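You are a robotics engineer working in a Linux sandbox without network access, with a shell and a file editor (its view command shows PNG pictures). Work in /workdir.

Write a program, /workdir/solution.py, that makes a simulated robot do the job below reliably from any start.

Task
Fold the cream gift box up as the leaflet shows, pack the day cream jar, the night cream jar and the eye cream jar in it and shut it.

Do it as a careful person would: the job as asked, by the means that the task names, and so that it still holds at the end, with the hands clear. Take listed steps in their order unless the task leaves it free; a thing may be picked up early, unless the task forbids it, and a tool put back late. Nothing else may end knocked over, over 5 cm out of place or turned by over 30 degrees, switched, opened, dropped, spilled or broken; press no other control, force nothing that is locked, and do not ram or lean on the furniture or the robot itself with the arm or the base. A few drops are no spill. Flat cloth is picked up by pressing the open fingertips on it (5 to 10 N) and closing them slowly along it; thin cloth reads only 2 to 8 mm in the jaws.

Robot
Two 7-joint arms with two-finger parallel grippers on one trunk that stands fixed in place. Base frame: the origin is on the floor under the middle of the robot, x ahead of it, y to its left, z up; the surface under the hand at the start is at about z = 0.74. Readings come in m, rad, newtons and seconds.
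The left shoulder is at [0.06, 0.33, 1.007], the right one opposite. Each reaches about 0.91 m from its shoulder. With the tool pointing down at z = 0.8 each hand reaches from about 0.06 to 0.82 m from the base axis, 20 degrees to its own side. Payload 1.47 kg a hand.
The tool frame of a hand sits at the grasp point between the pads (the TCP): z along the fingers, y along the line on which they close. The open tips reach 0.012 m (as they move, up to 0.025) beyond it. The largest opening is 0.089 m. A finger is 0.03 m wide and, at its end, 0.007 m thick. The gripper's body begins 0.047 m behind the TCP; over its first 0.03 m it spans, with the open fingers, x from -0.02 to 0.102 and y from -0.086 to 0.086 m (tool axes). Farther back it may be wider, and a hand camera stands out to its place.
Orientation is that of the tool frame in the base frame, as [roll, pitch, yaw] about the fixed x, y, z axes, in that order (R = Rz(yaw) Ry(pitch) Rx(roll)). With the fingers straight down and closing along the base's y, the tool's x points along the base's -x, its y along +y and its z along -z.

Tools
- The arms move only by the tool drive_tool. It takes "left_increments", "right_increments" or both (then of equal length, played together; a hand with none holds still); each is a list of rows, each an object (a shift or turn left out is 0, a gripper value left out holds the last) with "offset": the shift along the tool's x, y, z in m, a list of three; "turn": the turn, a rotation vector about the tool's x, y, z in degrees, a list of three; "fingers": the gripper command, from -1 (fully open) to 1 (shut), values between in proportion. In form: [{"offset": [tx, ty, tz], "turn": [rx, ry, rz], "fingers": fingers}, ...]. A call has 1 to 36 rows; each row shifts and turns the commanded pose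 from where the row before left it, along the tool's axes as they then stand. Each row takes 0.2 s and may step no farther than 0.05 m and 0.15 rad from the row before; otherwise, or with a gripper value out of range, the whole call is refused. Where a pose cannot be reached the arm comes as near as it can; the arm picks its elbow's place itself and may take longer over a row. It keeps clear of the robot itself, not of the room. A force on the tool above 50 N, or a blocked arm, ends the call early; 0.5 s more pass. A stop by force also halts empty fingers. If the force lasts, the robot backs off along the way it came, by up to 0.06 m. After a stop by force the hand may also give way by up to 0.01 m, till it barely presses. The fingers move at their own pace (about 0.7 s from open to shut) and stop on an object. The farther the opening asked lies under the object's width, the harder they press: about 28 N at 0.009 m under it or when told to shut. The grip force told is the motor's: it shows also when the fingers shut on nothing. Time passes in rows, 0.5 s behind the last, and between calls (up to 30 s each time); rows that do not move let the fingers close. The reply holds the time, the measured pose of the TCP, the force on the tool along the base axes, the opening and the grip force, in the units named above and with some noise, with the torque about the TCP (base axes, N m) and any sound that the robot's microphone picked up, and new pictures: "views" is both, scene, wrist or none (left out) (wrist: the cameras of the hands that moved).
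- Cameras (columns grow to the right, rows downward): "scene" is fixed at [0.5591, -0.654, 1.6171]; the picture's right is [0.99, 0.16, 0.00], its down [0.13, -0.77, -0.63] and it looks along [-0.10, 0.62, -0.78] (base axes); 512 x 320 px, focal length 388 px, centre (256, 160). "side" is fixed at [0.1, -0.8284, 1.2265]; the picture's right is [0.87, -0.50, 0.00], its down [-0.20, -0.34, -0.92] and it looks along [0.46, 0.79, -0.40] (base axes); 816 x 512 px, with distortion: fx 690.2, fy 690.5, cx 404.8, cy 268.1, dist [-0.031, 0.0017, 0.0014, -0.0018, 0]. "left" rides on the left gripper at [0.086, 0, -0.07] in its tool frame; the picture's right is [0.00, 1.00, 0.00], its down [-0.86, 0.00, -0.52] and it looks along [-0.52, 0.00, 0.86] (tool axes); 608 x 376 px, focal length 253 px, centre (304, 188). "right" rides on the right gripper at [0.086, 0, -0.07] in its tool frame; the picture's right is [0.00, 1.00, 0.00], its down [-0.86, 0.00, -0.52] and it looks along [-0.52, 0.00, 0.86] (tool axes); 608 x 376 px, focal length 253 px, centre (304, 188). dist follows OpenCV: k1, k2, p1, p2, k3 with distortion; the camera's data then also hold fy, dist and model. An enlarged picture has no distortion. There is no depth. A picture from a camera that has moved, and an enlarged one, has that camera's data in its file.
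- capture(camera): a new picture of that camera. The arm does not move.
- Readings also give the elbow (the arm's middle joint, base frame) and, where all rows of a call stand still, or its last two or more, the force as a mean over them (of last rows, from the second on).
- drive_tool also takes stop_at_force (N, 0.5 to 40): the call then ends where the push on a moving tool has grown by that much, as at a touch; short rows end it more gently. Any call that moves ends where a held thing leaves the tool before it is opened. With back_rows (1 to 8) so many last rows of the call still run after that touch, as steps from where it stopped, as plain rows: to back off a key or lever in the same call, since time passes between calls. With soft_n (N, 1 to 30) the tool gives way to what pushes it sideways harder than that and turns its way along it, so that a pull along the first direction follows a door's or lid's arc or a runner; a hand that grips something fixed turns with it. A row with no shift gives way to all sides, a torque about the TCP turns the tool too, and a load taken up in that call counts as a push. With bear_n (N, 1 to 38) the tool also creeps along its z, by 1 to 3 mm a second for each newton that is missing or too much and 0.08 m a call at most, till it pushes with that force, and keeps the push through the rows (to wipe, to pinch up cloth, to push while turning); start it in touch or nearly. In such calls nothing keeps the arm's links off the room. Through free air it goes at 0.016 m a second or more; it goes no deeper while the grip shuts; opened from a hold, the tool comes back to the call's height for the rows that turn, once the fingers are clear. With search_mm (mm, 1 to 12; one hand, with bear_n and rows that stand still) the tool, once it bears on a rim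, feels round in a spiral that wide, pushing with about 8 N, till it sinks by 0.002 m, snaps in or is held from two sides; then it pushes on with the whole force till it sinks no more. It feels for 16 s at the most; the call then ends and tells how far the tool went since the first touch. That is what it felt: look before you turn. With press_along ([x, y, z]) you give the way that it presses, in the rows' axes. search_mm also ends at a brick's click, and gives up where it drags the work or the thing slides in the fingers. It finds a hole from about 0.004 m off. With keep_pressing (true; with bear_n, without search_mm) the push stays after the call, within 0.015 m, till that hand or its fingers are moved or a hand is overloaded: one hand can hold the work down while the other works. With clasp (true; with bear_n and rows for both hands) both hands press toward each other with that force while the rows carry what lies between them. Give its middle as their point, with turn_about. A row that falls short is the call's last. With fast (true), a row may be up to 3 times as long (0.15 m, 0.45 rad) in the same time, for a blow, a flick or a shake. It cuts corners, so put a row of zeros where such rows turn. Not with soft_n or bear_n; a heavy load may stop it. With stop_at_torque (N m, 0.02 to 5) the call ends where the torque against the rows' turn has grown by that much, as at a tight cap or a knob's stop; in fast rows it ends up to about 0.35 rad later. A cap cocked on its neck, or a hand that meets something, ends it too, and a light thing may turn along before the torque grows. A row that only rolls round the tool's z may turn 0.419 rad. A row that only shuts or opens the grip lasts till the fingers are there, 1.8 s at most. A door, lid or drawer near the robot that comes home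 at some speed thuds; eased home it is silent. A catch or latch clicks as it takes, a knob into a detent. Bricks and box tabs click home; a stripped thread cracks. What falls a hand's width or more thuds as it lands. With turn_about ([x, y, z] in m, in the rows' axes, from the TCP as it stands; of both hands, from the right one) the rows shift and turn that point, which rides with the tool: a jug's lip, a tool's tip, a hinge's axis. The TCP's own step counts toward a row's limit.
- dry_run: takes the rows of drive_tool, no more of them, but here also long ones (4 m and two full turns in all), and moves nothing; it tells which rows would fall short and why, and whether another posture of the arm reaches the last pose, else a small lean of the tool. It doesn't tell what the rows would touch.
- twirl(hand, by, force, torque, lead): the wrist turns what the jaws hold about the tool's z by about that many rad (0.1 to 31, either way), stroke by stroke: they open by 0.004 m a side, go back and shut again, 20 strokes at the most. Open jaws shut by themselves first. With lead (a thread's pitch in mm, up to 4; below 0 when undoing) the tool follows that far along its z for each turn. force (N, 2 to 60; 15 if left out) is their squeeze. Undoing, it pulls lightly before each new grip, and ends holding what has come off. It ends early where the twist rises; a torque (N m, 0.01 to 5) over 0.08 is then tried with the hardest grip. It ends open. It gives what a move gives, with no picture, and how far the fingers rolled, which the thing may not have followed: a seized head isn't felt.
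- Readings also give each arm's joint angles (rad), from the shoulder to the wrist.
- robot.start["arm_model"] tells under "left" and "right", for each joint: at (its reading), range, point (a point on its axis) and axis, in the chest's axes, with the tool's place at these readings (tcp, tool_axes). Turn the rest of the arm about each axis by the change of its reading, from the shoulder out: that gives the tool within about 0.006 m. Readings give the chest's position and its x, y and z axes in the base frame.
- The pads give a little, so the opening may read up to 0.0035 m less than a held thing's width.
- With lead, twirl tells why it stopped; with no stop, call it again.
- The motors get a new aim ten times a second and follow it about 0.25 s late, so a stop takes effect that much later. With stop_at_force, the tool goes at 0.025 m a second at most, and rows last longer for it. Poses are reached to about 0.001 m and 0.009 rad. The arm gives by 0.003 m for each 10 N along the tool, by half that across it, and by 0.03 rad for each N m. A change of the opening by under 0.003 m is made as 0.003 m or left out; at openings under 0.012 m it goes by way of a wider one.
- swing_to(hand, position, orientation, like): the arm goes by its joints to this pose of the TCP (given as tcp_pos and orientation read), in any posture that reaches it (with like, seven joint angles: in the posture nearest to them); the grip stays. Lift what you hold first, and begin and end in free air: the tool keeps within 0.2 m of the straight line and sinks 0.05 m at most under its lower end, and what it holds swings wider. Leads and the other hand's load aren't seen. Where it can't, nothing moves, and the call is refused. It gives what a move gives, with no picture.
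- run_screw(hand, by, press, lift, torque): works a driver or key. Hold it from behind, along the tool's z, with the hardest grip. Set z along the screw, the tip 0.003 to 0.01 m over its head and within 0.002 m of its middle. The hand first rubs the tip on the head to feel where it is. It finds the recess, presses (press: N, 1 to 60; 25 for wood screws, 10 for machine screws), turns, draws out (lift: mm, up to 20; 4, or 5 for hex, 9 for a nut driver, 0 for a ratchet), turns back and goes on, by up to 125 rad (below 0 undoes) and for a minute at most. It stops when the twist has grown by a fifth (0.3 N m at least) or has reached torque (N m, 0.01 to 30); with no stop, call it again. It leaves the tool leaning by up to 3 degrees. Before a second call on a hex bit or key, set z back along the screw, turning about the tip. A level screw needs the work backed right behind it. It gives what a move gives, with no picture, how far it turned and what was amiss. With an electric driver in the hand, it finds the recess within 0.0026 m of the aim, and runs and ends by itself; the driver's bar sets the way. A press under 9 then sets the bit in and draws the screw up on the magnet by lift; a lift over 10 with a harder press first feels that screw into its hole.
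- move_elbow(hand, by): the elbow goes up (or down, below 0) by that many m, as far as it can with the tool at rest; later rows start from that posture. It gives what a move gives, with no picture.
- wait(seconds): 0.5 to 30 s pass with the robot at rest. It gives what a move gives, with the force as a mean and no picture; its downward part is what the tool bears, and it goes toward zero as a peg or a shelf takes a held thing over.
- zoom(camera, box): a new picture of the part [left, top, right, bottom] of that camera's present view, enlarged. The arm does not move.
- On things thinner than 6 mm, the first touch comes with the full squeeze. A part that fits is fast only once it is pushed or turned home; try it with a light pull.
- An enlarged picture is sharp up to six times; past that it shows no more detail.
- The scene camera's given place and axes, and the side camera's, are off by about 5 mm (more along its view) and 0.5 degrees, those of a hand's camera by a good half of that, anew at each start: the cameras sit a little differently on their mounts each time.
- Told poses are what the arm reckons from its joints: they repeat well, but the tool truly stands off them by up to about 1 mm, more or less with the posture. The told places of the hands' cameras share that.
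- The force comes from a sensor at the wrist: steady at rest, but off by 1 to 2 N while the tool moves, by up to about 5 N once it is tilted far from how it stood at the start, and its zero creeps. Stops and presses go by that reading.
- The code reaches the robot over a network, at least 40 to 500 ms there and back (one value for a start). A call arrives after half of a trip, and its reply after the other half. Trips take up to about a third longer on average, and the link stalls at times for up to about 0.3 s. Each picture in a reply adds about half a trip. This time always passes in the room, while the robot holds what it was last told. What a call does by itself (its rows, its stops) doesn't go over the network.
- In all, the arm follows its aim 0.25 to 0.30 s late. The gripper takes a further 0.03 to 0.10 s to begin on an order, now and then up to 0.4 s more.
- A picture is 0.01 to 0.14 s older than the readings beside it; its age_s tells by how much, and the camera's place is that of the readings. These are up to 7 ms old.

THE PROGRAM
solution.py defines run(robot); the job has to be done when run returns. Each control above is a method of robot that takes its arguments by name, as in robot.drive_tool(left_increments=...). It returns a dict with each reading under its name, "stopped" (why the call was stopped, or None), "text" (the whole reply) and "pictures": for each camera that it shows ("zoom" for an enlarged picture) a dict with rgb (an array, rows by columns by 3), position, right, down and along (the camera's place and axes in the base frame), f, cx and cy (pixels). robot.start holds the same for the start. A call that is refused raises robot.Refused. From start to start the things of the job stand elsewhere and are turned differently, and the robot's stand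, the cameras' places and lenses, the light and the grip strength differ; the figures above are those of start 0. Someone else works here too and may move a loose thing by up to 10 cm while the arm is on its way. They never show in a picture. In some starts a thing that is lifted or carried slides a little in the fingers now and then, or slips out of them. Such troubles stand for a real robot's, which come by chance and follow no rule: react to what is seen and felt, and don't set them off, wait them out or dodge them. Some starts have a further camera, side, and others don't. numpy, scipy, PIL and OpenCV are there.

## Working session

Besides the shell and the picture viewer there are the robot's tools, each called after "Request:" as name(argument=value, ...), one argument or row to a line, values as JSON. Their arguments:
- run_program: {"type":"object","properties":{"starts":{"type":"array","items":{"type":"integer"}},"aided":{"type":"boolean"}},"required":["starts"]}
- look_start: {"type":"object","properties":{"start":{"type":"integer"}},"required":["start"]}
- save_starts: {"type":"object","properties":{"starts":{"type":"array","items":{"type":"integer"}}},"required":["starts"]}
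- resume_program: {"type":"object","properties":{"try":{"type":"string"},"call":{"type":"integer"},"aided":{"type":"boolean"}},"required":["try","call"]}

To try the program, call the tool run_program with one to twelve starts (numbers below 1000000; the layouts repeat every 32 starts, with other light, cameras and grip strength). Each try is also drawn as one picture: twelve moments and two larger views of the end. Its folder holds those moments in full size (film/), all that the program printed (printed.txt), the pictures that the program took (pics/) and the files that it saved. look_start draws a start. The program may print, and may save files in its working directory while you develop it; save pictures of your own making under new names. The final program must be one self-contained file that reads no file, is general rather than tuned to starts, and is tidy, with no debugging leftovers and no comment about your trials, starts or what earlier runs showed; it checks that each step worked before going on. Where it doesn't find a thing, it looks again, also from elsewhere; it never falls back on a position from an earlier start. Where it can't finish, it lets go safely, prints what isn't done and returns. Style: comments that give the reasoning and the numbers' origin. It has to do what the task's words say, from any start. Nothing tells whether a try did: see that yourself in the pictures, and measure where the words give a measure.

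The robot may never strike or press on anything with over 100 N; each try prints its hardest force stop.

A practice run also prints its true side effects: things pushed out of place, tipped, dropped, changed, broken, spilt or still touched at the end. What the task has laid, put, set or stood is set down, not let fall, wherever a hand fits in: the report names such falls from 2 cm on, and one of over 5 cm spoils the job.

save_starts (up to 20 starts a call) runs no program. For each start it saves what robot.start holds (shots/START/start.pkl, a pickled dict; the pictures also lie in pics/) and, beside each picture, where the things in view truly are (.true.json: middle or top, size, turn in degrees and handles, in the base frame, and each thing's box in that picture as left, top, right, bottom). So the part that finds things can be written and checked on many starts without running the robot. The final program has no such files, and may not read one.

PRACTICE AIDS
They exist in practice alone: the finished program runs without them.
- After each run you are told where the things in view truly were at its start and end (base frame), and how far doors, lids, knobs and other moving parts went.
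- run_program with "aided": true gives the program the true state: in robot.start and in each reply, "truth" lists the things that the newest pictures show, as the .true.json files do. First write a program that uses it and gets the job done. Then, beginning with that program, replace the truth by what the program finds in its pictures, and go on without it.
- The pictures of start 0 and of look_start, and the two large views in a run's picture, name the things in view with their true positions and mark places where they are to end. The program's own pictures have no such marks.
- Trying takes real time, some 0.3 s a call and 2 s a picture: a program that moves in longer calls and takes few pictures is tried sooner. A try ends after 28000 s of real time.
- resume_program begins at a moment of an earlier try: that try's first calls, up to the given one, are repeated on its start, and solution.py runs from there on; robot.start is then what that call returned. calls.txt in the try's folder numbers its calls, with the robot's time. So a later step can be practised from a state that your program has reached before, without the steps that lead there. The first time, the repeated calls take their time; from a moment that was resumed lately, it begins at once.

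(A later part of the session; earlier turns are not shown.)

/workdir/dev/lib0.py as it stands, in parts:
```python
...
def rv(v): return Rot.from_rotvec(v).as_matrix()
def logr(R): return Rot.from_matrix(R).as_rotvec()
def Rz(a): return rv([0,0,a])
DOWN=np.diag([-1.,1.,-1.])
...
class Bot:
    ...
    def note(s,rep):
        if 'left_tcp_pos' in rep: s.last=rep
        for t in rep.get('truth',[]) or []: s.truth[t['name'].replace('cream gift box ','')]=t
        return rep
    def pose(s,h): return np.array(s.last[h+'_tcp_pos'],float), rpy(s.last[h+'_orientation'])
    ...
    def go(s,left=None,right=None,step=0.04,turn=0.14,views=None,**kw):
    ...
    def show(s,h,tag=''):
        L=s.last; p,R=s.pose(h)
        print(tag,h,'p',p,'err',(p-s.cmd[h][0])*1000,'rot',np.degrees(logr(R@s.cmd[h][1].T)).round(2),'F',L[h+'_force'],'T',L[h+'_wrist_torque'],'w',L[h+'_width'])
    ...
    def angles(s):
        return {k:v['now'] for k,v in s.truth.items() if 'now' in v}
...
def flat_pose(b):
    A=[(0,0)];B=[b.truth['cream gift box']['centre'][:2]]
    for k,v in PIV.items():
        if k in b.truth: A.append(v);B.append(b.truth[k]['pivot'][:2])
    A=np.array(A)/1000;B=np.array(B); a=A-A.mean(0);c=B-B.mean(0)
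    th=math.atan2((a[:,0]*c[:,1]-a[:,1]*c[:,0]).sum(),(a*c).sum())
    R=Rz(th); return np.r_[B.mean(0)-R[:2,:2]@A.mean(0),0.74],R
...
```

Request:
run_program(
  starts=[13],
  aided=true,
)

```text
start 13: the program ran to its end; ended at 112 s after 43 calls; force stops 0; side effects: trial box is still touched; picture: runs/009_start13/film.png
truly, at the start (base frame, m): cream gift box middle [0.523, 0.017, 0.741], turned -95.0 degrees; day cream jar middle [0.575, 0.256, 0.752], turned 108.0 degrees; cream gift box inside top [0.524, 0.017, 0.743], turned -95.0 degrees; night cream jar middle [0.422, -0.286, 0.752], turned 10.0 degrees; eye cream jar middle [0.637, -0.306, 0.752], turned 155.0 degrees; cream gift box left front ear middle [0.453, 0.137, 0.741], turned to -0.0 degrees (shut 90.0, open 0.0); cream gift box front wall middle [0.445, 0.024, 0.741], turned to -0.0 degrees (shut 90.0, open 0.0); cream gift box wall top middle [0.42, 0.026, 0.741], turned to -0.0 degrees (shut 90.0, open 0.0); cream gift box inner wall middle [0.396, 0.029, 0.741], turned to 0.0 degrees (shut 90.0, open 0.0); cream gift box left side middle [0.533, 0.13, 0.741], turned to 0.0 degrees (shut 90.0, open 0.0); cream gift box left back ear middle [0.61, 0.123, 0.741], turned to 0.0 degrees (shut 90.0, open 0.0); cream gift box back wall middle [0.601, 0.011, 0.741], turned to -0.0 degrees (shut 90.0, open 0.0); cream gift box right front ear middle [0.433, -0.088, 0.741], turned to -0.0 degrees (shut 90.0, open 0.0); cream gift box right side middle [0.513, -0.095, 0.741], turned to 0.0 degrees (shut 90.0, open 0.0); cream gift box right back ear middle [0.59, -0.102, 0.741], turned to 0.0 degrees (shut 90.0, open 0.0); cream gift box left lid wing middle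 [0.685, 0.106, 0.741], turned to 0.0 degrees (shut 90.0, open 0.0)
truly, at the end (base frame, m): cream gift box middle [0.525, 0.018, 0.741], turned -95.0 degrees; day cream jar middle [0.575, 0.256, 0.752], turned 108.0 degrees; cream gift box inside top [0.526, 0.018, 0.743], turned -95.0 degrees; night cream jar middle [0.422, -0.286, 0.752], turned 10.0 degrees; eye cream jar middle [0.637, -0.306, 0.752], turned 155.0 degrees; cream gift box right side middle [0.515, -0.095, 0.742], turned to 0.9 degrees (shut 90.0, open 0.0); cream gift box left side middle [0.534, 0.131, 0.742], turned to 0.1 degrees (shut 90.0, open 0.0); cream gift box right front ear middle [0.435, -0.088, 0.742], turned to -0.0 degrees (shut 90.0, open 0.0); cream gift box right back ear middle [0.592, -0.101, 0.742], turned to 0.0 degrees (shut 90.0, open 0.0); cream gift box left back ear middle [0.612, 0.124, 0.742], turned to 0.1 degrees (shut 90.0, open 0.0); cream gift box left front ear middle [0.454, 0.137, 0.742], turned to -0.0 degrees (shut 90.0, open 0.0); cream gift box back wall middle [0.603, 0.011, 0.741], turned to 0.0 degrees (shut 90.0, open 0.0); cream gift box front wall middle [0.447, 0.024, 0.742], turned to 0.0 degrees (shut 90.0, open 0.0); cream gift box wall top middle [0.422, 0.027, 0.742], turned to -0.0 degrees (shut 90.0, open 0.0); cream gift box inner wall middle [0.398, 0.029, 0.742], turned to -0.0 degrees (shut 90.0, open 0.0); cream gift box left lid wing middle [0.687, 0.107, 0.742], turned to 0.0 degrees (shut 90.0, open 0.0)
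truly, parts that move: cream gift box left front ear turns from 90 (shut) to 0 (open) degrees: -0 at the start, -0 to -0 on the way, -0 at the end; cream gift box front wall turns from 90 (shut) to 0 (open) degrees: -0 at the start, -0 to -0 on the way, 0 at the end; cream gift box wall top turns from 90 (shut) to 0 (open) degrees: -0 at the start, -0 to -0 on the way, -0 at the end; cream gift box inner wall turns from 90 (shut) to 0 (open) degrees: 0 at the start, 0 to 0 on the way, -0 at the end; cream gift box left side turns from 90 (shut) to 0 (open) degrees: 0 at the start, 0 to 0.1 on the way, 0.1 at the end; cream gift box left back ear turns from 90 (shut) to 0 (open) degrees: 0 at the start, 0 to 0.1 on the way, 0.1 at the end; cream gift box back wall turns from 90 (shut) to 0 (open) degrees: -0 at the start, -0 to 0.1 on the way, 0 at the end; cream gift box right front ear turns from 90 (shut) to 0 (open) degrees: -0 at the start, -0 to -0 on the way, -0 at the end
 left p [0.5285 0.082  0.7661] err [-0.0214 -0.0403  3.5223] rot [ 0.07 -0.12 -0.11] F [-2.1, 1.4, 7.9] T [-0.02, 0.08, 0.01] w 0.0
 right p [ 0.5139 -0.079   0.7561] err [-0.4495  0.2102  2.3592] rot [-0.25  0.02  0.  ] F [-1.7, -1.1, 5.2] T [-0.26, 0.12, -0.05] w 0.0888
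[139.9   -0.46   0.05]
138 [137.56  -0.58   0.32] [-0.1, -0.2, 0.8]
136 [135.72  -0.55   0.03] [0.0, -0.1, 0.0]
135 [134.91  -0.52   0.33] [0.2, 0.0, 0.1]
134 [133.62  -0.63   0.03] [0.1, -0.2, 0.7]
133 [133.51  -0.17   0.02] [-1.0, -1.5, 0.3]
132.5 [133.38   0.03   0.22] [-0.9, -2.9, 0.2]
0 {} 0 F [-0.8, -3.0, 0.4] [-1.9, 1.5, 7.8]
5 {'right side': 1.0} 0 F [0.1, 0.1, -0.3] [-1.7, 1.4, 7.7]
10 {'right side': 1.0} 0 F [-0.1, 0.0, -0.3] [-1.7, 1.4, 7.8]
20 {'right side': 1.0} 0 F [0.2, -0.2, -0.1] [-1.7, 1.4, 7.8]
30 {'right side': 1.0} 0 F [0.0, -0.2, -0.1] [-1.6, 1.2, 7.6]
45 {'right side': 1.0} 0 F [0.0, -0.2, -0.2] [-1.6, 1.2, 7.6]
60 {'right side': 1.0} 0 F [-0.1, -0.2, -0.1] [-1.5, 1.1, 7.6]
75 {'right side': 1.0} 0 F [0.1, -0.1, 0.0] [-1.4, 1.1, 7.5]
90 {'right side': 1.0} 0 F [0.2, -0.1, 0.0] [-1.3, 1.1, 7.5]
rel {'right side': 1.0} 0 F [-0.1, 0.0, -0.1] [-1.3, 1.2, 7.6]
10s {'right side': 1.0} 0 F [-0.1, 0.0, -0.1] [-1.3, 1.2, 7.6]
over {'right side': 1.0} 0 F [-0.1, -0.2, -0.1] [-0.9, 0.8, 7.3]
rel {'right side': 1.0} 0 F [-0.1, 0.2, 0.2] [-1.0, 1.0, 7.4]
over {'right side': 1.0} 0 F [-1.4, -6.4, 3.7] [-0.1, 2.8, 6.3]
rel {'right side': 1.0} 0 F [0.0, 0.0, 0.0] [-0.1, 2.3, 7.2]
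30s {'right side': 0.9} 0 F [0.0, 0.0, 0.0] [-0.1, 2.3, 7.2]
60s {'right side': 0.9} 0 F [0.0, 0.0, 0.0] [-0.1, 2.3, 7.2]
```

```bash
cd /workdir/dev; cat > e4.py <<'E'
def run(robot):
    b=Bot(robot)
    c,B=flat_pose(b)
    P=lambda x,y,z:c+B@np.array([x,y,z])/1000
    R0=B@Rz(np.pi/2)@DOWN
    def at(pt,R,off): return (pt-R@np.array(off)/1000,R)
    def ang():
        b.note(robot.capture(camera='right'))
        return b.angles().get('right side')
    RL=rv(B[:,1]*-0.45)@R0
    tip=[0,-44.4,12.3]
    def q():
        p,R=b.pose('right'); return (B.T@(p+R@np.array(tip)/1000-c)*1000).round(1)[[0,2]]
    def F(): return (B.T@np.array(b.last['right_force'])).round(1)[[0,2]]
    b.go(left=[at(P(-60,0,100),RL,[0,6.2,24.3])+(1,)],right=[at(P(140,0,100),R0,tip)+(-1,)])
    b.go(left=[at(P(-60,0,10),RL,[0,6.2,24.3])])
    b.go(left=[at(P(-60,0,-6),RL,[0,6.2,24.3])])
    for tilt,pre in ((5,4),(5,8),(12,4),(12,8),(20,8)):
        RR=rv(B[:,1]*np.radians(tilt))@R0
        b.go(right=[at(P(142,0,30),RR,tip),at(P(142,0,5),RR,tip)])
        b.go(right=[at(P(142,0,-1.5),RR,tip)]); z0=q()[1]
        x=137
        while F()[0]<pre and x>125:
            b.go(right=[at(P(x,0,z0-0.4),RR,tip)]); x-=0.7
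        x+=0.7
        print('tilt',tilt,'pre',pre,'z0',z0,'x',round(x,1),q(),F())
        r=x-91.5
        for th in (1,2,3,5,8,12,18,25):
            t=np.radians(th)
            b.go(right=[at(P(91.5+r*np.cos(t)+1.5*np.sin(t),0,z0+r*np.sin(t)),RR,tip)],step=0.001); a=ang(); print(' ',th,q(),F(),a,end=';')
            if th>3 and F()[0]<0.4: break
        print()
        if a>15: break
        b.go(right=[at(P(x,0,20),RR,tip)])
    b.go(right=[at(P(150,0,30),RR,tip)]); print(ang())
E
cat lib0.py e4.py > ../solution.py
```

```text
(no output)
```

Request:
run_program(
  starts=[13],
  aided=true,
)

```text
start 13: the program ran to its end; ended at 102 s after 126 calls; force stops 0; side effects: trial box is still touched; picture: runs/010_start13/film.png
truly, at the start (base frame, m): cream gift box middle [0.523, 0.017, 0.741], turned -95.0 degrees; day cream jar middle [0.575, 0.256, 0.752], turned 108.0 degrees; cream gift box inside top [0.524, 0.017, 0.743], turned -95.0 degrees; night cream jar middle [0.422, -0.286, 0.752], turned 10.0 degrees; eye cream jar middle [0.637, -0.306, 0.752], turned 155.0 degrees; cream gift box left front ear middle [0.453, 0.137, 0.741], turned to -0.0 degrees (shut 90.0, open 0.0); cream gift box front wall middle [0.445, 0.024, 0.741], turned to -0.0 degrees (shut 90.0, open 0.0); cream gift box wall top middle [0.42, 0.026, 0.741], turned to -0.0 degrees (shut 90.0, open 0.0); cream gift box inner wall middle [0.396, 0.029, 0.741], turned to 0.0 degrees (shut 90.0, open 0.0); cream gift box left side middle [0.533, 0.13, 0.741], turned to 0.0 degrees (shut 90.0, open 0.0); cream gift box left back ear middle [0.61, 0.123, 0.741], turned to 0.0 degrees (shut 90.0, open 0.0); cream gift box back wall middle [0.601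, 0.011, 0.741], turned to -0.0 degrees (shut 90.0, open 0.0); cream gift box right front ear middle [0.433, -0.088, 0.741], turned to -0.0 degrees (shut 90.0, open 0.0); cream gift box right side middle [0.513, -0.095, 0.741], turned to 0.0 degrees (shut 90.0, open 0.0); cream gift box right back ear middle [0.59, -0.102, 0.741], turned to 0.0 degrees (shut 90.0, open 0.0); cream gift box left lid wing middle [0.685, 0.106, 0.741], turned to 0.0 degrees (shut 90.0, open 0.0)
truly, at the end (base frame, m): cream gift box middle [0.526, 0.019, 0.741], turned -95.0 degrees; day cream jar middle [0.575, 0.256, 0.752], turned 108.0 degrees; cream gift box inside top [0.528, 0.019, 0.743], turned -95.0 degrees; night cream jar middle [0.422, -0.286, 0.752], turned 10.0 degrees; eye cream jar middle [0.637, -0.306, 0.752], turned 155.0 degrees; cream gift box right side middle [0.516, -0.093, 0.742], turned to 2.0 degrees (shut 90.0, open 0.0); cream gift box left side middle [0.536, 0.132, 0.742], turned to 0.1 degrees (shut 90.0, open 0.0); cream gift box right front ear middle [0.436, -0.086, 0.742], turned to -0.0 degrees (shut 90.0, open 0.0); cream gift box right back ear middle [0.593, -0.1, 0.742], turned to 0.1 degrees (shut 90.0, open 0.0); cream gift box left back ear middle [0.613, 0.125, 0.742], turned to 0.1 degrees (shut 90.0, open 0.0); cream gift box left front ear middle [0.456, 0.139, 0.742], turned to 0.0 degrees (shut 90.0, open 0.0); cream gift box back wall middle [0.604, 0.012, 0.741], turned to 0.1 degrees (shut 90.0, open 0.0); cream gift box front wall middle [0.448, 0.026, 0.742], turned to 0.0 degrees (shut 90.0, open 0.0); cream gift box wall top middle [0.423, 0.028, 0.742], turned to -0.0 degrees (shut 90.0, open 0.0); cream gift box inner wall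 middle [0.399, 0.031, 0.742], turned to -0.0 degrees (shut 90.0, open 0.0); cream gift box left lid wing middle [0.688, 0.108, 0.742], turned to 0.0 degrees (shut 90.0, open 0.0)
truly, parts that move: cream gift box left front ear turns from 90 (shut) to 0 (open) degrees: -0 at the start, -0 to -0 on the way, 0 at the end; cream gift box front wall turns from 90 (shut) to 0 (open) degrees: -0 at the start, -0 to -0 on the way, 0 at the end; cream gift box wall top turns from 90 (shut) to 0 (open) degrees: -0 at the start, -0 to -0 on the way, -0 at the end; cream gift box inner wall turns from 90 (shut) to 0 (open) degrees: 0 at the start, 0 to 0 on the way, -0 at the end; cream gift box left side turns from 90 (shut) to 0 (open) degrees: 0 at the start, 0 to 0.1 on the way, 0.1 at the end; cream gift box left back ear turns from 90 (shut) to 0 (open) degrees: 0 at the start, 0 to 0.1 on the way, 0.1 at the end; cream gift box back wall turns from 90 (shut) to 0 (open) degrees: -0 at the start, -0 to 0.1 on the way, 0.1 at the end; cream gift box right front ear turns from 90 (shut) to 0 (open) degrees: -0 at the start, -0 to -0 on the way, -0 at the end
tilt 5 pre 4 z0 0.2 x 130.7 [133.  -0.] [5.6 1.1]
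  1 [133.    0.5] [ 4.2 -0.4] 0.7;  2 [133.    1.1] [ 4.  -0.4] 1.3;  3 [132.9   1.6] [ 3.8 -0.7] 1.9;  5 [132.7   3.1] [ 3.9 -1. ] 3.7;  8 [132.6   4.4] [ 3.8 -1.2] 5.5;  12 [132.2   6.7] [ 5.1 -1.4] 8.5;  18 [128.7  12.7] [0.2 0.1] 0.0;
tilt 5 pre 8 z0 0.3 x 127.9 [132.    0.2] [8.  2.7]
  1 [131.9   0.3] [6.9 0.5] 0.0;  2 [131.9   0.3] [6.8 0.5] 0.0;  3 [131.8   1. ] [ 6.5 -0.2] 1.2;  5 [131.7   1.8] [ 6.5 -0.3] 2.2;  8 [131.3   3.5] [ 6.3 -0.6] 4.6;  12 [131.    5.8] [ 6.3 -1. ] 7.6;  18 [130.5   9.4] [ 6.4 -1.7] 12.4;  25 [126.   14.2] [0. 0.] 0.8;
tilt 12 pre 4 z0 0.9 x 130.0 [131.5   0.9] [4.  3.7]
  1 [131.5   1. ] [3.7 2. ] 0.9;  2 [131.5   1.3] [3.2 0. ] 1.1;  3 [131.5   1.5] [ 3.  -0.1] 1.5;  5 [130.8   2.8] [ 3.2 -0.2] 3.2;  8 [131.1   4.6] [ 3.2 -0.9] 5.8;  12 [130.6   7.4] [ 3.2 -1.2] 8.2;  18 [127.4  12.1] [0. 0.] 2.1;
tilt 12 pre 8 z0 0.5 x 127.2 [130.9   1.1] [8.3 3. ]
  1 [130.8   1.1] [6.7 0.9] 2.0;  2 [130.8   1.2] [6.7 0.9] 2.0;  3 [130.8   1.7] [ 6.4 -0.2] 2.8;  5 [130.8   2.3] [ 6.3 -0.3] 3.7;  8 [130.8   3.7] [ 5.9 -0.7] 5.8;  12 [130.1   6.3] [ 5.6 -1.2] 9.4;  18 [129.8   8.7] [ 6.1 -1.2] 12.7;  25 [128.2  13.1] [ 7.4 -1.7] 17.8;
2.0
```

```bash
cd /workdir/dev; cat > e5.py <<'E'
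def run(robot):
    b=Bot(robot)
    c,B=flat_pose(b)
    P=lambda x,y,z:c+B@np.array([x,y,z])/1000
    R0=B@Rz(np.pi/2)@DOWN
    def at(pt,R,off): return (pt-R@np.array(off)/1000,R)
    def ang():
        b.note(robot.capture(camera='right'))
        return b.angles().get('right side')
    RL=rv(B[:,1]*-0.45)@R0
    tip=[0,-44.4,12.3]
    def q():
        p,R=b.pose('right'); return (B.T@(p+R@np.array(tip)/1000-c)*1000).round(1)[[0,2]]
    def F(): return (B.T@np.array(b.last['right_force'])).round(1)[[0,2]]
    b.go(left=[at(P(-60,0,100),RL,[0,6.2,24.3])+(1,)],right=[at(P(140,0,100),R0,tip)+(-1,)])
    b.go(left=[at(P(-60,0,10),RL,[0,6.2,24.3])])
    b.go(left=[at(P(-60,0,-9),RL,[0,6.2,24.3])]); b.show('left')
    RR=rv(B[:,1]*np.radians(5))@R0
    b.go(right=[at(P(142,0,30),RR,tip),at(P(142,0,5),RR,tip)])
    b.go(right=[at(P(142,0,-1.5),RR,tip)]); z0=q()[1]
    x=135
    while F()[0]<13 and x>120:
        b.go(right=[at(P(x,0,z0-0.4),RR,tip)]); x-=1
    x+=1
    print('z0',z0,'x',round(x,1),q(),F())
    e=q()[0]; pre=e-x; hx=e-42
    for th in (5,10,15,20,25,30,35,40):
        t=np.radians(th); r=42-pre
        b.go(right=[at(P(hx+r*np.cos(t)+1.*np.sin(t),0,z0+r*np.sin(t)),RR,tip)],step=0.001); a=ang(); print(' ',th,q(),F(),a,end=';')
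    print()
    b.go(right=[at(P(145,0,25),RR,tip)]); print('rel',ang())
    RR=rv(B[:,1]*np.radians(30))@R0
    b.go(right=[at(P(145,0,8),RR,tip)]); 
    last=0
    for top in (45,70,90,110,130,150):
        w=[]
        for th in np.linspace(last,top,6):
            t=np.radians(th); r=30
            RR=rv(B[:,1]*np.radians(max(30-max(th-40,0)*0.5,0)))@R0
            w.append(at(P(hx+r*np.cos(t)+1.5*np.sin(t),0,max(1.5+r*np.sin(t)-1.5*np.cos(t),5)),RR,tip))
        b.go(right=w,step=0.005); a=ang(); print(top,q(),F(),a,end=' -> ')
        last=max(top-60,0)
        b.go(right=w[::-1],step=0.005)
        t=np.radians(last)
        b.go(right=[at(P(hx+r*np.cos(t)+1.5*np.sin(t),0,max(1.5+r*np.sin(t)-1.5*np.cos(t),5)),RR,tip)],step=0.005)
        print(ang(),F(),end=' '); robot.wait(seconds=10); print(ang())
    robot.wait(seconds=30); print(ang());robot.wait(seconds=30); print(ang())
E
cat lib0.py e5.py > ../solution.py
```

```text
(no output)
```

Request:
run_program(
  starts=[13],
  aided=true,
)

```text
start 13: the program ran to its end; ended at 212 s after 84 calls; force stops 0; side effects: trial box is still touched; trial box right side is still touched; picture: runs/011_start13/film.png
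truly, at the start (base frame, m): cream gift box middle [0.523, 0.017, 0.741], turned -95.0 degrees; day cream jar middle [0.575, 0.256, 0.752], turned 108.0 degrees; cream gift box inside top [0.524, 0.017, 0.743], turned -95.0 degrees; night cream jar middle [0.422, -0.286, 0.752], turned 10.0 degrees; eye cream jar middle [0.637, -0.306, 0.752], turned 155.0 degrees; cream gift box left front ear middle [0.453, 0.137, 0.741], turned to -0.0 degrees (shut 90.0, open 0.0); cream gift box front wall middle [0.445, 0.024, 0.741], turned to -0.0 degrees (shut 90.0, open 0.0); cream gift box wall top middle [0.42, 0.026, 0.741], turned to -0.0 degrees (shut 90.0, open 0.0); cream gift box inner wall middle [0.396, 0.029, 0.741], turned to 0.0 degrees (shut 90.0, open 0.0); cream gift box left side middle [0.533, 0.13, 0.741], turned to 0.0 degrees (shut 90.0, open 0.0); cream gift box left back ear middle [0.61, 0.123, 0.741], turned to 0.0 degrees (shut 90.0, open 0.0); cream gift box back wall middle [0.601, 0.011, 0.741], turned to -0.0 degrees (shut 90.0, open 0.0); cream gift box right front ear middle [0.433, -0.088, 0.741], turned to -0.0 degrees (shut 90.0, open 0.0); cream gift box right side middle [0.513, -0.095, 0.741], turned to 0.0 degrees (shut 90.0, open 0.0); cream gift box right back ear middle [0.59, -0.102, 0.741], turned to 0.0 degrees (shut 90.0, open 0.0); cream gift box left lid wing middle [0.685, 0.106, 0.741], turned to 0.0 degrees (shut 90.0, open 0.0)
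truly, at the end (base frame, m): cream gift box middle [0.53, 0.022, 0.741], turned -94.0 degrees; day cream jar middle [0.575, 0.256, 0.752], turned 108.0 degrees; cream gift box inside top [0.532, 0.022, 0.743], turned -94.0 degrees; night cream jar middle [0.422, -0.286, 0.752], turned 10.0 degrees; eye cream jar middle [0.637, -0.306, 0.752], turned 155.0 degrees; cream gift box right side middle [0.523, -0.071, 0.763], turned to 86.7 degrees (shut 90.0, open 0.0); cream gift box left side middle [0.539, 0.135, 0.742], turned to 0.3 degrees (shut 90.0, open 0.0); cream gift box right front ear middle [0.443, -0.064, 0.763], turned to -0.0 degrees (shut 90.0, open 0.0); cream gift box left back ear middle [0.616, 0.128, 0.742], turned to 0.2 degrees (shut 90.0, open 0.0); cream gift box right back ear middle [0.6, -0.077, 0.763], turned to 0.0 degrees (shut 90.0, open 0.0); cream gift box front wall middle [0.452, 0.028, 0.742], turned to 0.0 degrees (shut 90.0, open 0.0); cream gift box left front ear middle [0.459, 0.141, 0.742], turned to -0.0 degrees (shut 90.0, open 0.0); cream gift box back wall middle [0.608, 0.016, 0.742], turned to 0.1 degrees (shut 90.0, open 0.0); cream gift box wall top middle [0.427, 0.03, 0.742], turned to -0.0 degrees (shut 90.0, open 0.0); cream gift box inner wall middle [0.403, 0.032, 0.742], turned to -0.0 degrees (shut 90.0, open 0.0); cream gift box left lid wing middle [0.691, 0.112, 0.742], turned to 0.0 degrees (shut 90.0, open 0.0)
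truly, parts that move: cream gift box left front ear turns from 90 (shut) to 0 (open) degrees: -0 at the start, -0 to -0 on the way, -0 at the end; cream gift box front wall turns from 90 (shut) to 0 (open) degrees: -0 at the start, -0 to -0 on the way, 0 at the end; cream gift box wall top turns from 90 (shut) to 0 (open) degrees: -0 at the start, -0 to -0 on the way, -0 at the end; cream gift box inner wall turns from 90 (shut) to 0 (open) degrees: 0 at the start, 0 to 0 on the way, -0 at the end; cream gift box left side turns from 90 (shut) to 0 (open) degrees: 0 at the start, 0 to 0.3 on the way, 0.3 at the end; cream gift box left back ear turns from 90 (shut) to 0 (open) degrees: 0 at the start, 0 to 0.2 on the way, 0.2 at the end; cream gift box back wall turns from 90 (shut) to 0 (open) degrees: -0 at the start, -0 to 0.1 on the way, 0.1 at the end; cream gift box right front ear turns from 90 (shut) to 0 (open) degrees: -0 at the start, -0 to -0 on the way, -0 at the end
 left p [0.5294 0.081  0.7654] err [ 0.8786 -1.0403  9.8223] rot [-0.06 -0.28 -0.34] F [-5.7, 2.4, 20.6] T [-0.09, 0.16, -0.04] w 0.0
z0 0.2 x 122 [130.4   0. ] [13.5  3.5]
  5 [129.8   1.5] [12.6 -0.2] 1.9;  10 [129.5   5. ] [12.1 -0.2] 6.3;  15 [129.    6.8] [12.  -0.2] 9.1;  20 [128.1   9.9] [12.1  0. ] 13.1;  25 [127.1  13.4] [11.7  0.2] 18.2;  30 [125.9  16.3] [12.4  1.4] 22.0;  35 [124.   19.8] [12.3  2.6] 27.7;  40 [122.6  22.2] [12.8  3.9] 31.3;
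rel 10.1
45 [114.   20.9] [4.6 0. ] 42.4 -> 25.0 [ 1.7 -0.5] 25.0
70 [100.   29.2] [ 2.4 -1.2] 68.9 -> 33.2 [-0.  -0.2] 33.3
90 [90.3 31.8] [ 3.4 -0.3] 86.0 -> 47.6 [ 0.8 -0.1] 47.9
110 [80.3 30.9] [3.  0.5] 104.9 -> 62.9 [1.1 0.6] 63.0
130 [74.5 27.8] [14.9  9.2] 115.2 -> 73.3 [1.1 0.2] 73.6
150 [68.4 24. ] [22.  19.5] 123.0 -> 84.4 [1.1 0.2] 85.2
86.2
86.7
```

```bash
cd /workdir/dev; cat > e6.py <<'E'
def run(robot):
    b=Bot(robot)
    c,B=flat_pose(b)
    P=lambda x,y,z:c+B@np.array([x,y,z])/1000
    R0=B@Rz(np.pi/2)@DOWN
    def at(pt,R,off): return (pt-R@np.array(off)/1000,R)
    def ang():
        b.note(robot.capture(camera='right'))
        return b.angles().get('right side')
    def q():
        p,R=b.pose('right'); return (B.T@(p+R@np.array(tip)/1000-c)*1000).round(1)[[0,2]]
    def F(): return (B.T@np.array(b.last['right_force'])).round(1)[[0,2]]
    # twist test
    b.go(left=[([0.45,0.35,1.0],None)],right=[at(P(0,0,60),R0,[0,0,12.3])+(-1,)])
    b.go(right=[at(P(0,0,6),R0,[0,0,12.3])]); b.go(right=[at(P(0,0,1),R0,[0,0,12.3])]); b.show('right')
    b.go(right=[at(P(0,0,1),Rz(-0.3)@R0,[0,0,12.3])],turn=0.05,views='both'); b.show('right'); c1,B1=flat_pose(b); print('twist',c1-c,np.degrees(logr(B1@B.T))[2])
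    b.go(right=[at(P(20,0,1),Rz(-0.3)@R0,[0,0,12.3])],step=0.005,views='both'); b.show('right'); c1,B1=flat_pose(b); print('drag',c1-c,np.degrees(logr(B1@B.T))[2])
    b.go(right=[at(P(20,0,150),R0,[0,0,12.3])],views='both')
    c,B=flat_pose(b);R0=B@Rz(np.pi/2)@DOWN
    RL=rv(B[:,1]*-0.55)@R0
    tip=[0,-44.4,12.3]
    b.go(left=[at(P(-75,0,100),RL,[0,6.2,24.3])+(1,)],right=[at(P(140,0,100),R0,tip)+(-1,)])
    b.go(left=[at(P(-75,0,10),RL,[0,6.2,24.3])])
    b.go(left=[at(P(-75,0,-9),RL,[0,6.2,24.3])]); b.show('left')
    RR=rv(B[:,1]*np.radians(5))@R0
    b.go(right=[at(P(142,0,30),RR,tip,),at(P(142,0,5),RR,tip)])
    b.go(right=[at(P(142,0,-1.5),RR,tip)]); z0=q()[1]
    b.go(right=[at(P(135,0,z0-0.4),RR,tip),at(P(123,0,z0-0.4),RR,tip)],step=0.004)
    print('z0',z0,q(),F())
    e=q()[0]; pre=e-123; hx=e-42; r=42-pre
    b.go(right=[at(P(hx+r*np.cos(t)+1.*np.sin(t),0,z0+r*np.sin(t)),RR,tip) for t in np.radians(np.arange(5,51,5))]); print(q(),F(),ang())
    b.go(right=[at(P(145,0,25),RR,tip)],step=0.01); print('rel',ang())
    b.go(left=[at(P(-75,0,-3),RL,[0,6.2,24.3])])
    tip=[0,-22,23.5]
    RR=rv(B[:,1]*np.radians(30))@R0
    b.go(right=[at(P(145,0,8),RR,tip)+(0,)]); b.go(right=[(None,None)]*3)
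    t=b.truth['right side']; hx=(B.T@(np.array(t['pivot'])-c))[0]*1000; print('hx',hx)
    def way(a0,a1):
        w=[]
        for th in np.linspace(a0,a1,10):
            t=np.radians(th); r=32
            RR=rv(B[:,1]*np.radians(max(30-max(th-40,0)*0.3,5)))@R0
            w.append(at(P(hx+r*np.cos(t)+1.5*np.sin(t),0,max(1.5+r*np.sin(t)-1.5*np.cos(t),5)),RR,tip))
        return w
    for top,hold in ((70,0),(90,0),(90,0),(90,20),(110,0),(130,0),(140,0),(150,0),(160,0)):
        b.go(right=way(15,top),step=0.008); a=ang(); print(top,q(),F(),a,end=' ')
        if hold: robot.wait(seconds=hold); b.note(robot.wait(seconds=1)); print('held',F(),end=' ')
        b.go(right=way(top,15),step=0.008)
        print('->',ang(),F(),end=' '); robot.wait(seconds=10); print(ang())
    robot.wait(seconds=30); print(ang());robot.wait(seconds=30); print(ang())
E
cat lib0.py e6.py > ../solution.py
```

```text
(no output)
```

Request:
run_program(
  starts=[13],
  aided=true,
)

```text
start 13: the program ran to its end; ended at 272 s after 79 calls; force stops 0; side effects: trial box is still touched; picture: runs/012_start13/film.png
truly, at the start (base frame, m): cream gift box middle [0.523, 0.017, 0.741], turned -95.0 degrees; day cream jar middle [0.575, 0.256, 0.752], turned 108.0 degrees; cream gift box inside top [0.524, 0.017, 0.743], turned -95.0 degrees; night cream jar middle [0.422, -0.286, 0.752], turned 10.0 degrees; eye cream jar middle [0.637, -0.306, 0.752], turned 155.0 degrees; cream gift box left front ear middle [0.453, 0.137, 0.741], turned to -0.0 degrees (shut 90.0, open 0.0); cream gift box front wall middle [0.445, 0.024, 0.741], turned to -0.0 degrees (shut 90.0, open 0.0); cream gift box wall top middle [0.42, 0.026, 0.741], turned to -0.0 degrees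 (shut 90.0, open 0.0); cream gift box inner wall middle [0.396, 0.029, 0.741], turned to 0.0 degrees (shut 90.0, open 0.0); cream gift box left side middle [0.533, 0.13, 0.741], turned to 0.0 degrees (shut 90.0, open 0.0); cream gift box left back ear middle [0.61, 0.123, 0.741], turned to 0.0 degrees (shut 90.0, open 0.0); cream gift box back wall middle [0.601, 0.011, 0.741], turned to -0.0 degrees (shut 90.0, open 0.0); cream gift box right front ear middle [0.433, -0.088, 0.741], turned to -0.0 degrees (shut 90.0, open 0.0); cream gift box right side middle [0.513, -0.095, 0.741], turned to 0.0 degrees (shut 90.0, open 0.0); cream gift box right back ear middle [0.59, -0.102, 0.741], turned to 0.0 degrees (shut 90.0, open 0.0); cream gift box left lid wing middle [0.685, 0.106, 0.741], turned to 0.0 degrees (shut 90.0, open 0.0)
truly, at the end (base frame, m): cream gift box middle [0.525, 0.009, 0.741], turned -94.0 degrees; day cream jar middle [0.575, 0.256, 0.752], turned 108.0 degrees; cream gift box inside top [0.527, 0.009, 0.743], turned -94.0 degrees; night cream jar middle [0.422, -0.286, 0.752], turned 10.0 degrees; eye cream jar middle [0.637, -0.306, 0.752], turned 155.0 degrees; cream gift box right side middle [0.518, -0.086, 0.763], turned to 79.7 degrees (shut 90.0, open 0.0); cream gift box left side middle [0.533, 0.122, 0.742], turned to 0.6 degrees (shut 90.0, open 0.0); cream gift box right front ear middle [0.438, -0.083, 0.762], turned to -6.8 degrees (shut 90.0, open 0.0); cream gift box right back ear middle [0.595, -0.094, 0.762], turned to -6.7 degrees (shut 90.0, open 0.0); cream gift box left front ear middle [0.453, 0.128, 0.742], turned to -0.0 degrees (shut 90.0, open 0.0); cream gift box left back ear middle [0.611, 0.116, 0.742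], turned to 0.0 degrees (shut 90.0, open 0.0); cream gift box front wall middle [0.447, 0.015, 0.742], turned to 0.0 degrees (shut 90.0, open 0.0); cream gift box back wall middle [0.603, 0.003, 0.742], turned to 0.1 degrees (shut 90.0, open 0.0); cream gift box wall top middle [0.422, 0.017, 0.742], turned to -0.0 degrees (shut 90.0, open 0.0); cream gift box inner wall middle [0.398, 0.018, 0.742], turned to -0.0 degrees (shut 90.0, open 0.0); cream gift box left lid wing middle [0.686, 0.1, 0.742], turned to 0.1 degrees (shut 90.0, open 0.0)
truly, parts that move: cream gift box left front ear turns from 90 (shut) to 0 (open) degrees: -0 at the start, -0 to -0 on the way, -0 at the end; cream gift box front wall turns from 90 (shut) to 0 (open) degrees: -0 at the start, -0 to -0 on the way, 0 at the end; cream gift box wall top turns from 90 (shut) to 0 (open) degrees: -0 at the start, -0 to -0 on the way, -0 at the end; cream gift box inner wall turns from 90 (shut) to 0 (open) degrees: 0 at the start, 0 to 0 on the way, -0 at the end; cream gift box left side turns from 90 (shut) to 0 (open) degrees: 0 at the start, 0 to 0.8 on the way, 0.6 at the end; cream gift box left back ear turns from 90 (shut) to 0 (open) degrees: 0 at the start, 0 to 0.1 on the way, 0 at the end; cream gift box back wall turns from 90 (shut) to 0 (open) degrees: -0 at the start, -0 to 0.2 on the way, 0.1 at the end; cream gift box right front ear turns from 90 (shut) to 0 (open) degrees: -0 at the start, -16.3 to -0 on the way, -6.8 at the end
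 right p [0.5229 0.0175 0.755 ] err [0.0682 0.197  1.7   ] rot [ 0.21 -0.02  0.  ] F [-0.2, -0.3, 2.8] T [-0.05, 0.04, -0.01] w 0.0888
 right p [0.5227 0.018  0.7549] err [-0.1318  0.697   1.6   ] rot [0.15 0.12 0.  ] F [0.0, 0.0, 2.1] T [-0.04, 0.02, -0.01] w 0.0888
twist [-0.0005  0.0007  0.    ] -0.24504792526207383
 right p [ 0.5206 -0.0024  0.755 ] err [-0.4808  0.2202  1.7   ] rot [ 0.15  0.12 -0.11] F [-0.2, 1.3, 2.8] T [-0.01, 0.02, -0.02] w 0.0888
drag [-0.0006 -0.0085  0.    ] 0.598393860965591
 left p [0.5287 0.09   0.7643] err [ 0.1401 -0.9251  9.343 ] rot [-0.01 -0.4  -0.19] F [-4.2, 3.4, 20.0] T [-0.08, 0.16, -0.06] w 0.0
z0 0.1 [132.5   0. ] [13.3  4.4]
[121.4  27.3] [14.9  7.7] 40.0
rel 15.4
hx 90.8087270738944
70 [104.6  31. ] [ 2.8 -0.5] 64.8 -> 31.1 [-0.1  0.3] 31.1
90 [93.9 33.9] [ 3.2 -0.3] 83.5 -> 41.1 [-0.2  0.2] 41.1
90 [94.3 33.3] [ 2.9 -0.5] 83.4 -> 43.5 [-0.1  0.2] 43.5
90 [93.6 33.8] [ 3.2 -0.5] 84.2 held [ 2.5 -0.6] -> 48.6 [-0.3  0. ] 48.6
110 [83.4 32. ] [ 2.7 -0.1] 102.3 -> 53.1 [-0.3  0.1] 53.1
130 [72.1 28.2] [2.5 1.3] 123.5 -> 62.9 [-0.1 -0.1] 62.9
140 [67.4 24.3] [1.9 2.8] 134.2 -> 69.7 [-0.2  0. ] 69.7
150 [65.7 22.3] [5.3 7.5] 138.5 -> 75.3 [-0.1  0.1] 75.3
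160 [63.5 20.8] [ 7.1 13.3] 142.8 -> 79.8 [-0.3  0. ] 79.7
79.7
79.7
```

```bash
cd /workdir; head -8 $(ls -d runs/* | tail -1)/printed.txt
```

```text
 right p [0.5229 0.0175 0.755 ] err [0.0682 0.197  1.7   ] rot [ 0.21 -0.02  0.  ] F [-0.2, -0.3, 2.8] T [-0.05, 0.04, -0.01] w 0.0888
 right p [0.5227 0.018  0.7549] err [-0.1318  0.697   1.6   ] rot [0.15 0.12 0.  ] F [0.0, 0.0, 2.1] T [-0.04, 0.02, -0.01] w 0.0888
twist [-0.0005  0.0007  0.    ] -0.24504792526207383
 right p [ 0.5206 -0.0024  0.755 ] err [-0.4808  0.2202  1.7   ] rot [ 0.15  0.12 -0.11] F [-0.2, 1.3, 2.8] T [-0.01, 0.02, -0.02] w 0.0888
drag [-0.0006 -0.0085  0.    ] 0.598393860965591
 left p [0.5287 0.09   0.7643] err [ 0.1401 -0.9251  9.343 ] rot [-0.01 -0.4  -0.19] F [-4.2, 3.4, 20.0] T [-0.08, 0.16, -0.06] w 0.0
z0 0.1 [132.5   0. ] [13.3  4.4]
[121.4  27.3] [14.9  7.7] 40.0
```

```bash
cd /workdir/dev
cat > e7.py <<'E'
import time
def run(robot):
    t0=time.time(); print('t0',t0%10000)
    b=Bot(robot)
    c,B=flat_pose(b)
    P=lambda x,y,z:c+B@np.array([x,y,z])/1000
    def at(pt,R,off): return (pt-R@np.array(off)/1000,R)
    def look(tag):
        b.note(robot.capture(camera='scene')); c1,B1=flat_pose(b); print(tag,((c1-c)*1000).round(1),np.degrees(logr(B1@B.T))[2].round(1),b.last['left_force'],b.last['right_force'],'t',round(time.time()-t0,1),b.last['time_s'])
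    T=[0,0,12.3]
    R0=DOWN
    b.go(left=[([0.45,0.35,1.0],None)],right=[at(P(0,0,60),R0,T)+(-1,)])
    b.go(right=[at(P(0,0,6),R0,T)]); b.go(right=[at(P(0,0,-4),R0,T)]); look('press')
    b.go(right=[at(P(0,0,-4),Rz(-0.3)@R0,T)],turn=0.05); look('twist -17')
    b.go(right=[at(P(0,0,-4)+[0,0.04,0],Rz(-0.3)@R0,T)],step=0.005); look('drag y40')
    b.go(right=[at(P(0,0,-4)+[0,0.0,0],Rz(-0.3)@R0,T)],step=0.02); look('drag back fast')
    b.go(right=[at(P(0,0,60),R0,T)]); look('up')
    c,B=flat_pose(b)
    s=1 if B[1,0]>0 else -1
    T=[0,0,24.3]
    def both(a,z):
        return dict(left=[at(c+Rz(a)@B@np.array([s*115,0,z])/1000,Rz(a+0.5)@DOWN,T)+(1,)],right=[at(c+Rz(a)@B@np.array([-s*115,0,z])/1000,Rz(a-0.5)@DOWN,T)+(1,)])
    b.go(**both(0,60)); b.go(**both(0,6)); b.go(**both(0,-1)); look('press2')
    W=[both(a,-1) for a in np.linspace(0.05,0.4,8)]
    b.go(left=[w['left'][0] for w in W],right=[w['right'][0] for w in W]); look('turn 23')
    t=time.time(); robot.wait(seconds=10); print('wait10',time.time()-t)
    b.go(**both(0.4,60))
    t=time.time(); robot.wait(seconds=10); print('wait10 free',time.time()-t)
    t=time.time(); robot.capture(camera='right'); print('cap',time.time()-t); print('t1',time.time()%10000)
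E
cat lib0.py e7.py > ../solution.py
```

```text
(no output)
```

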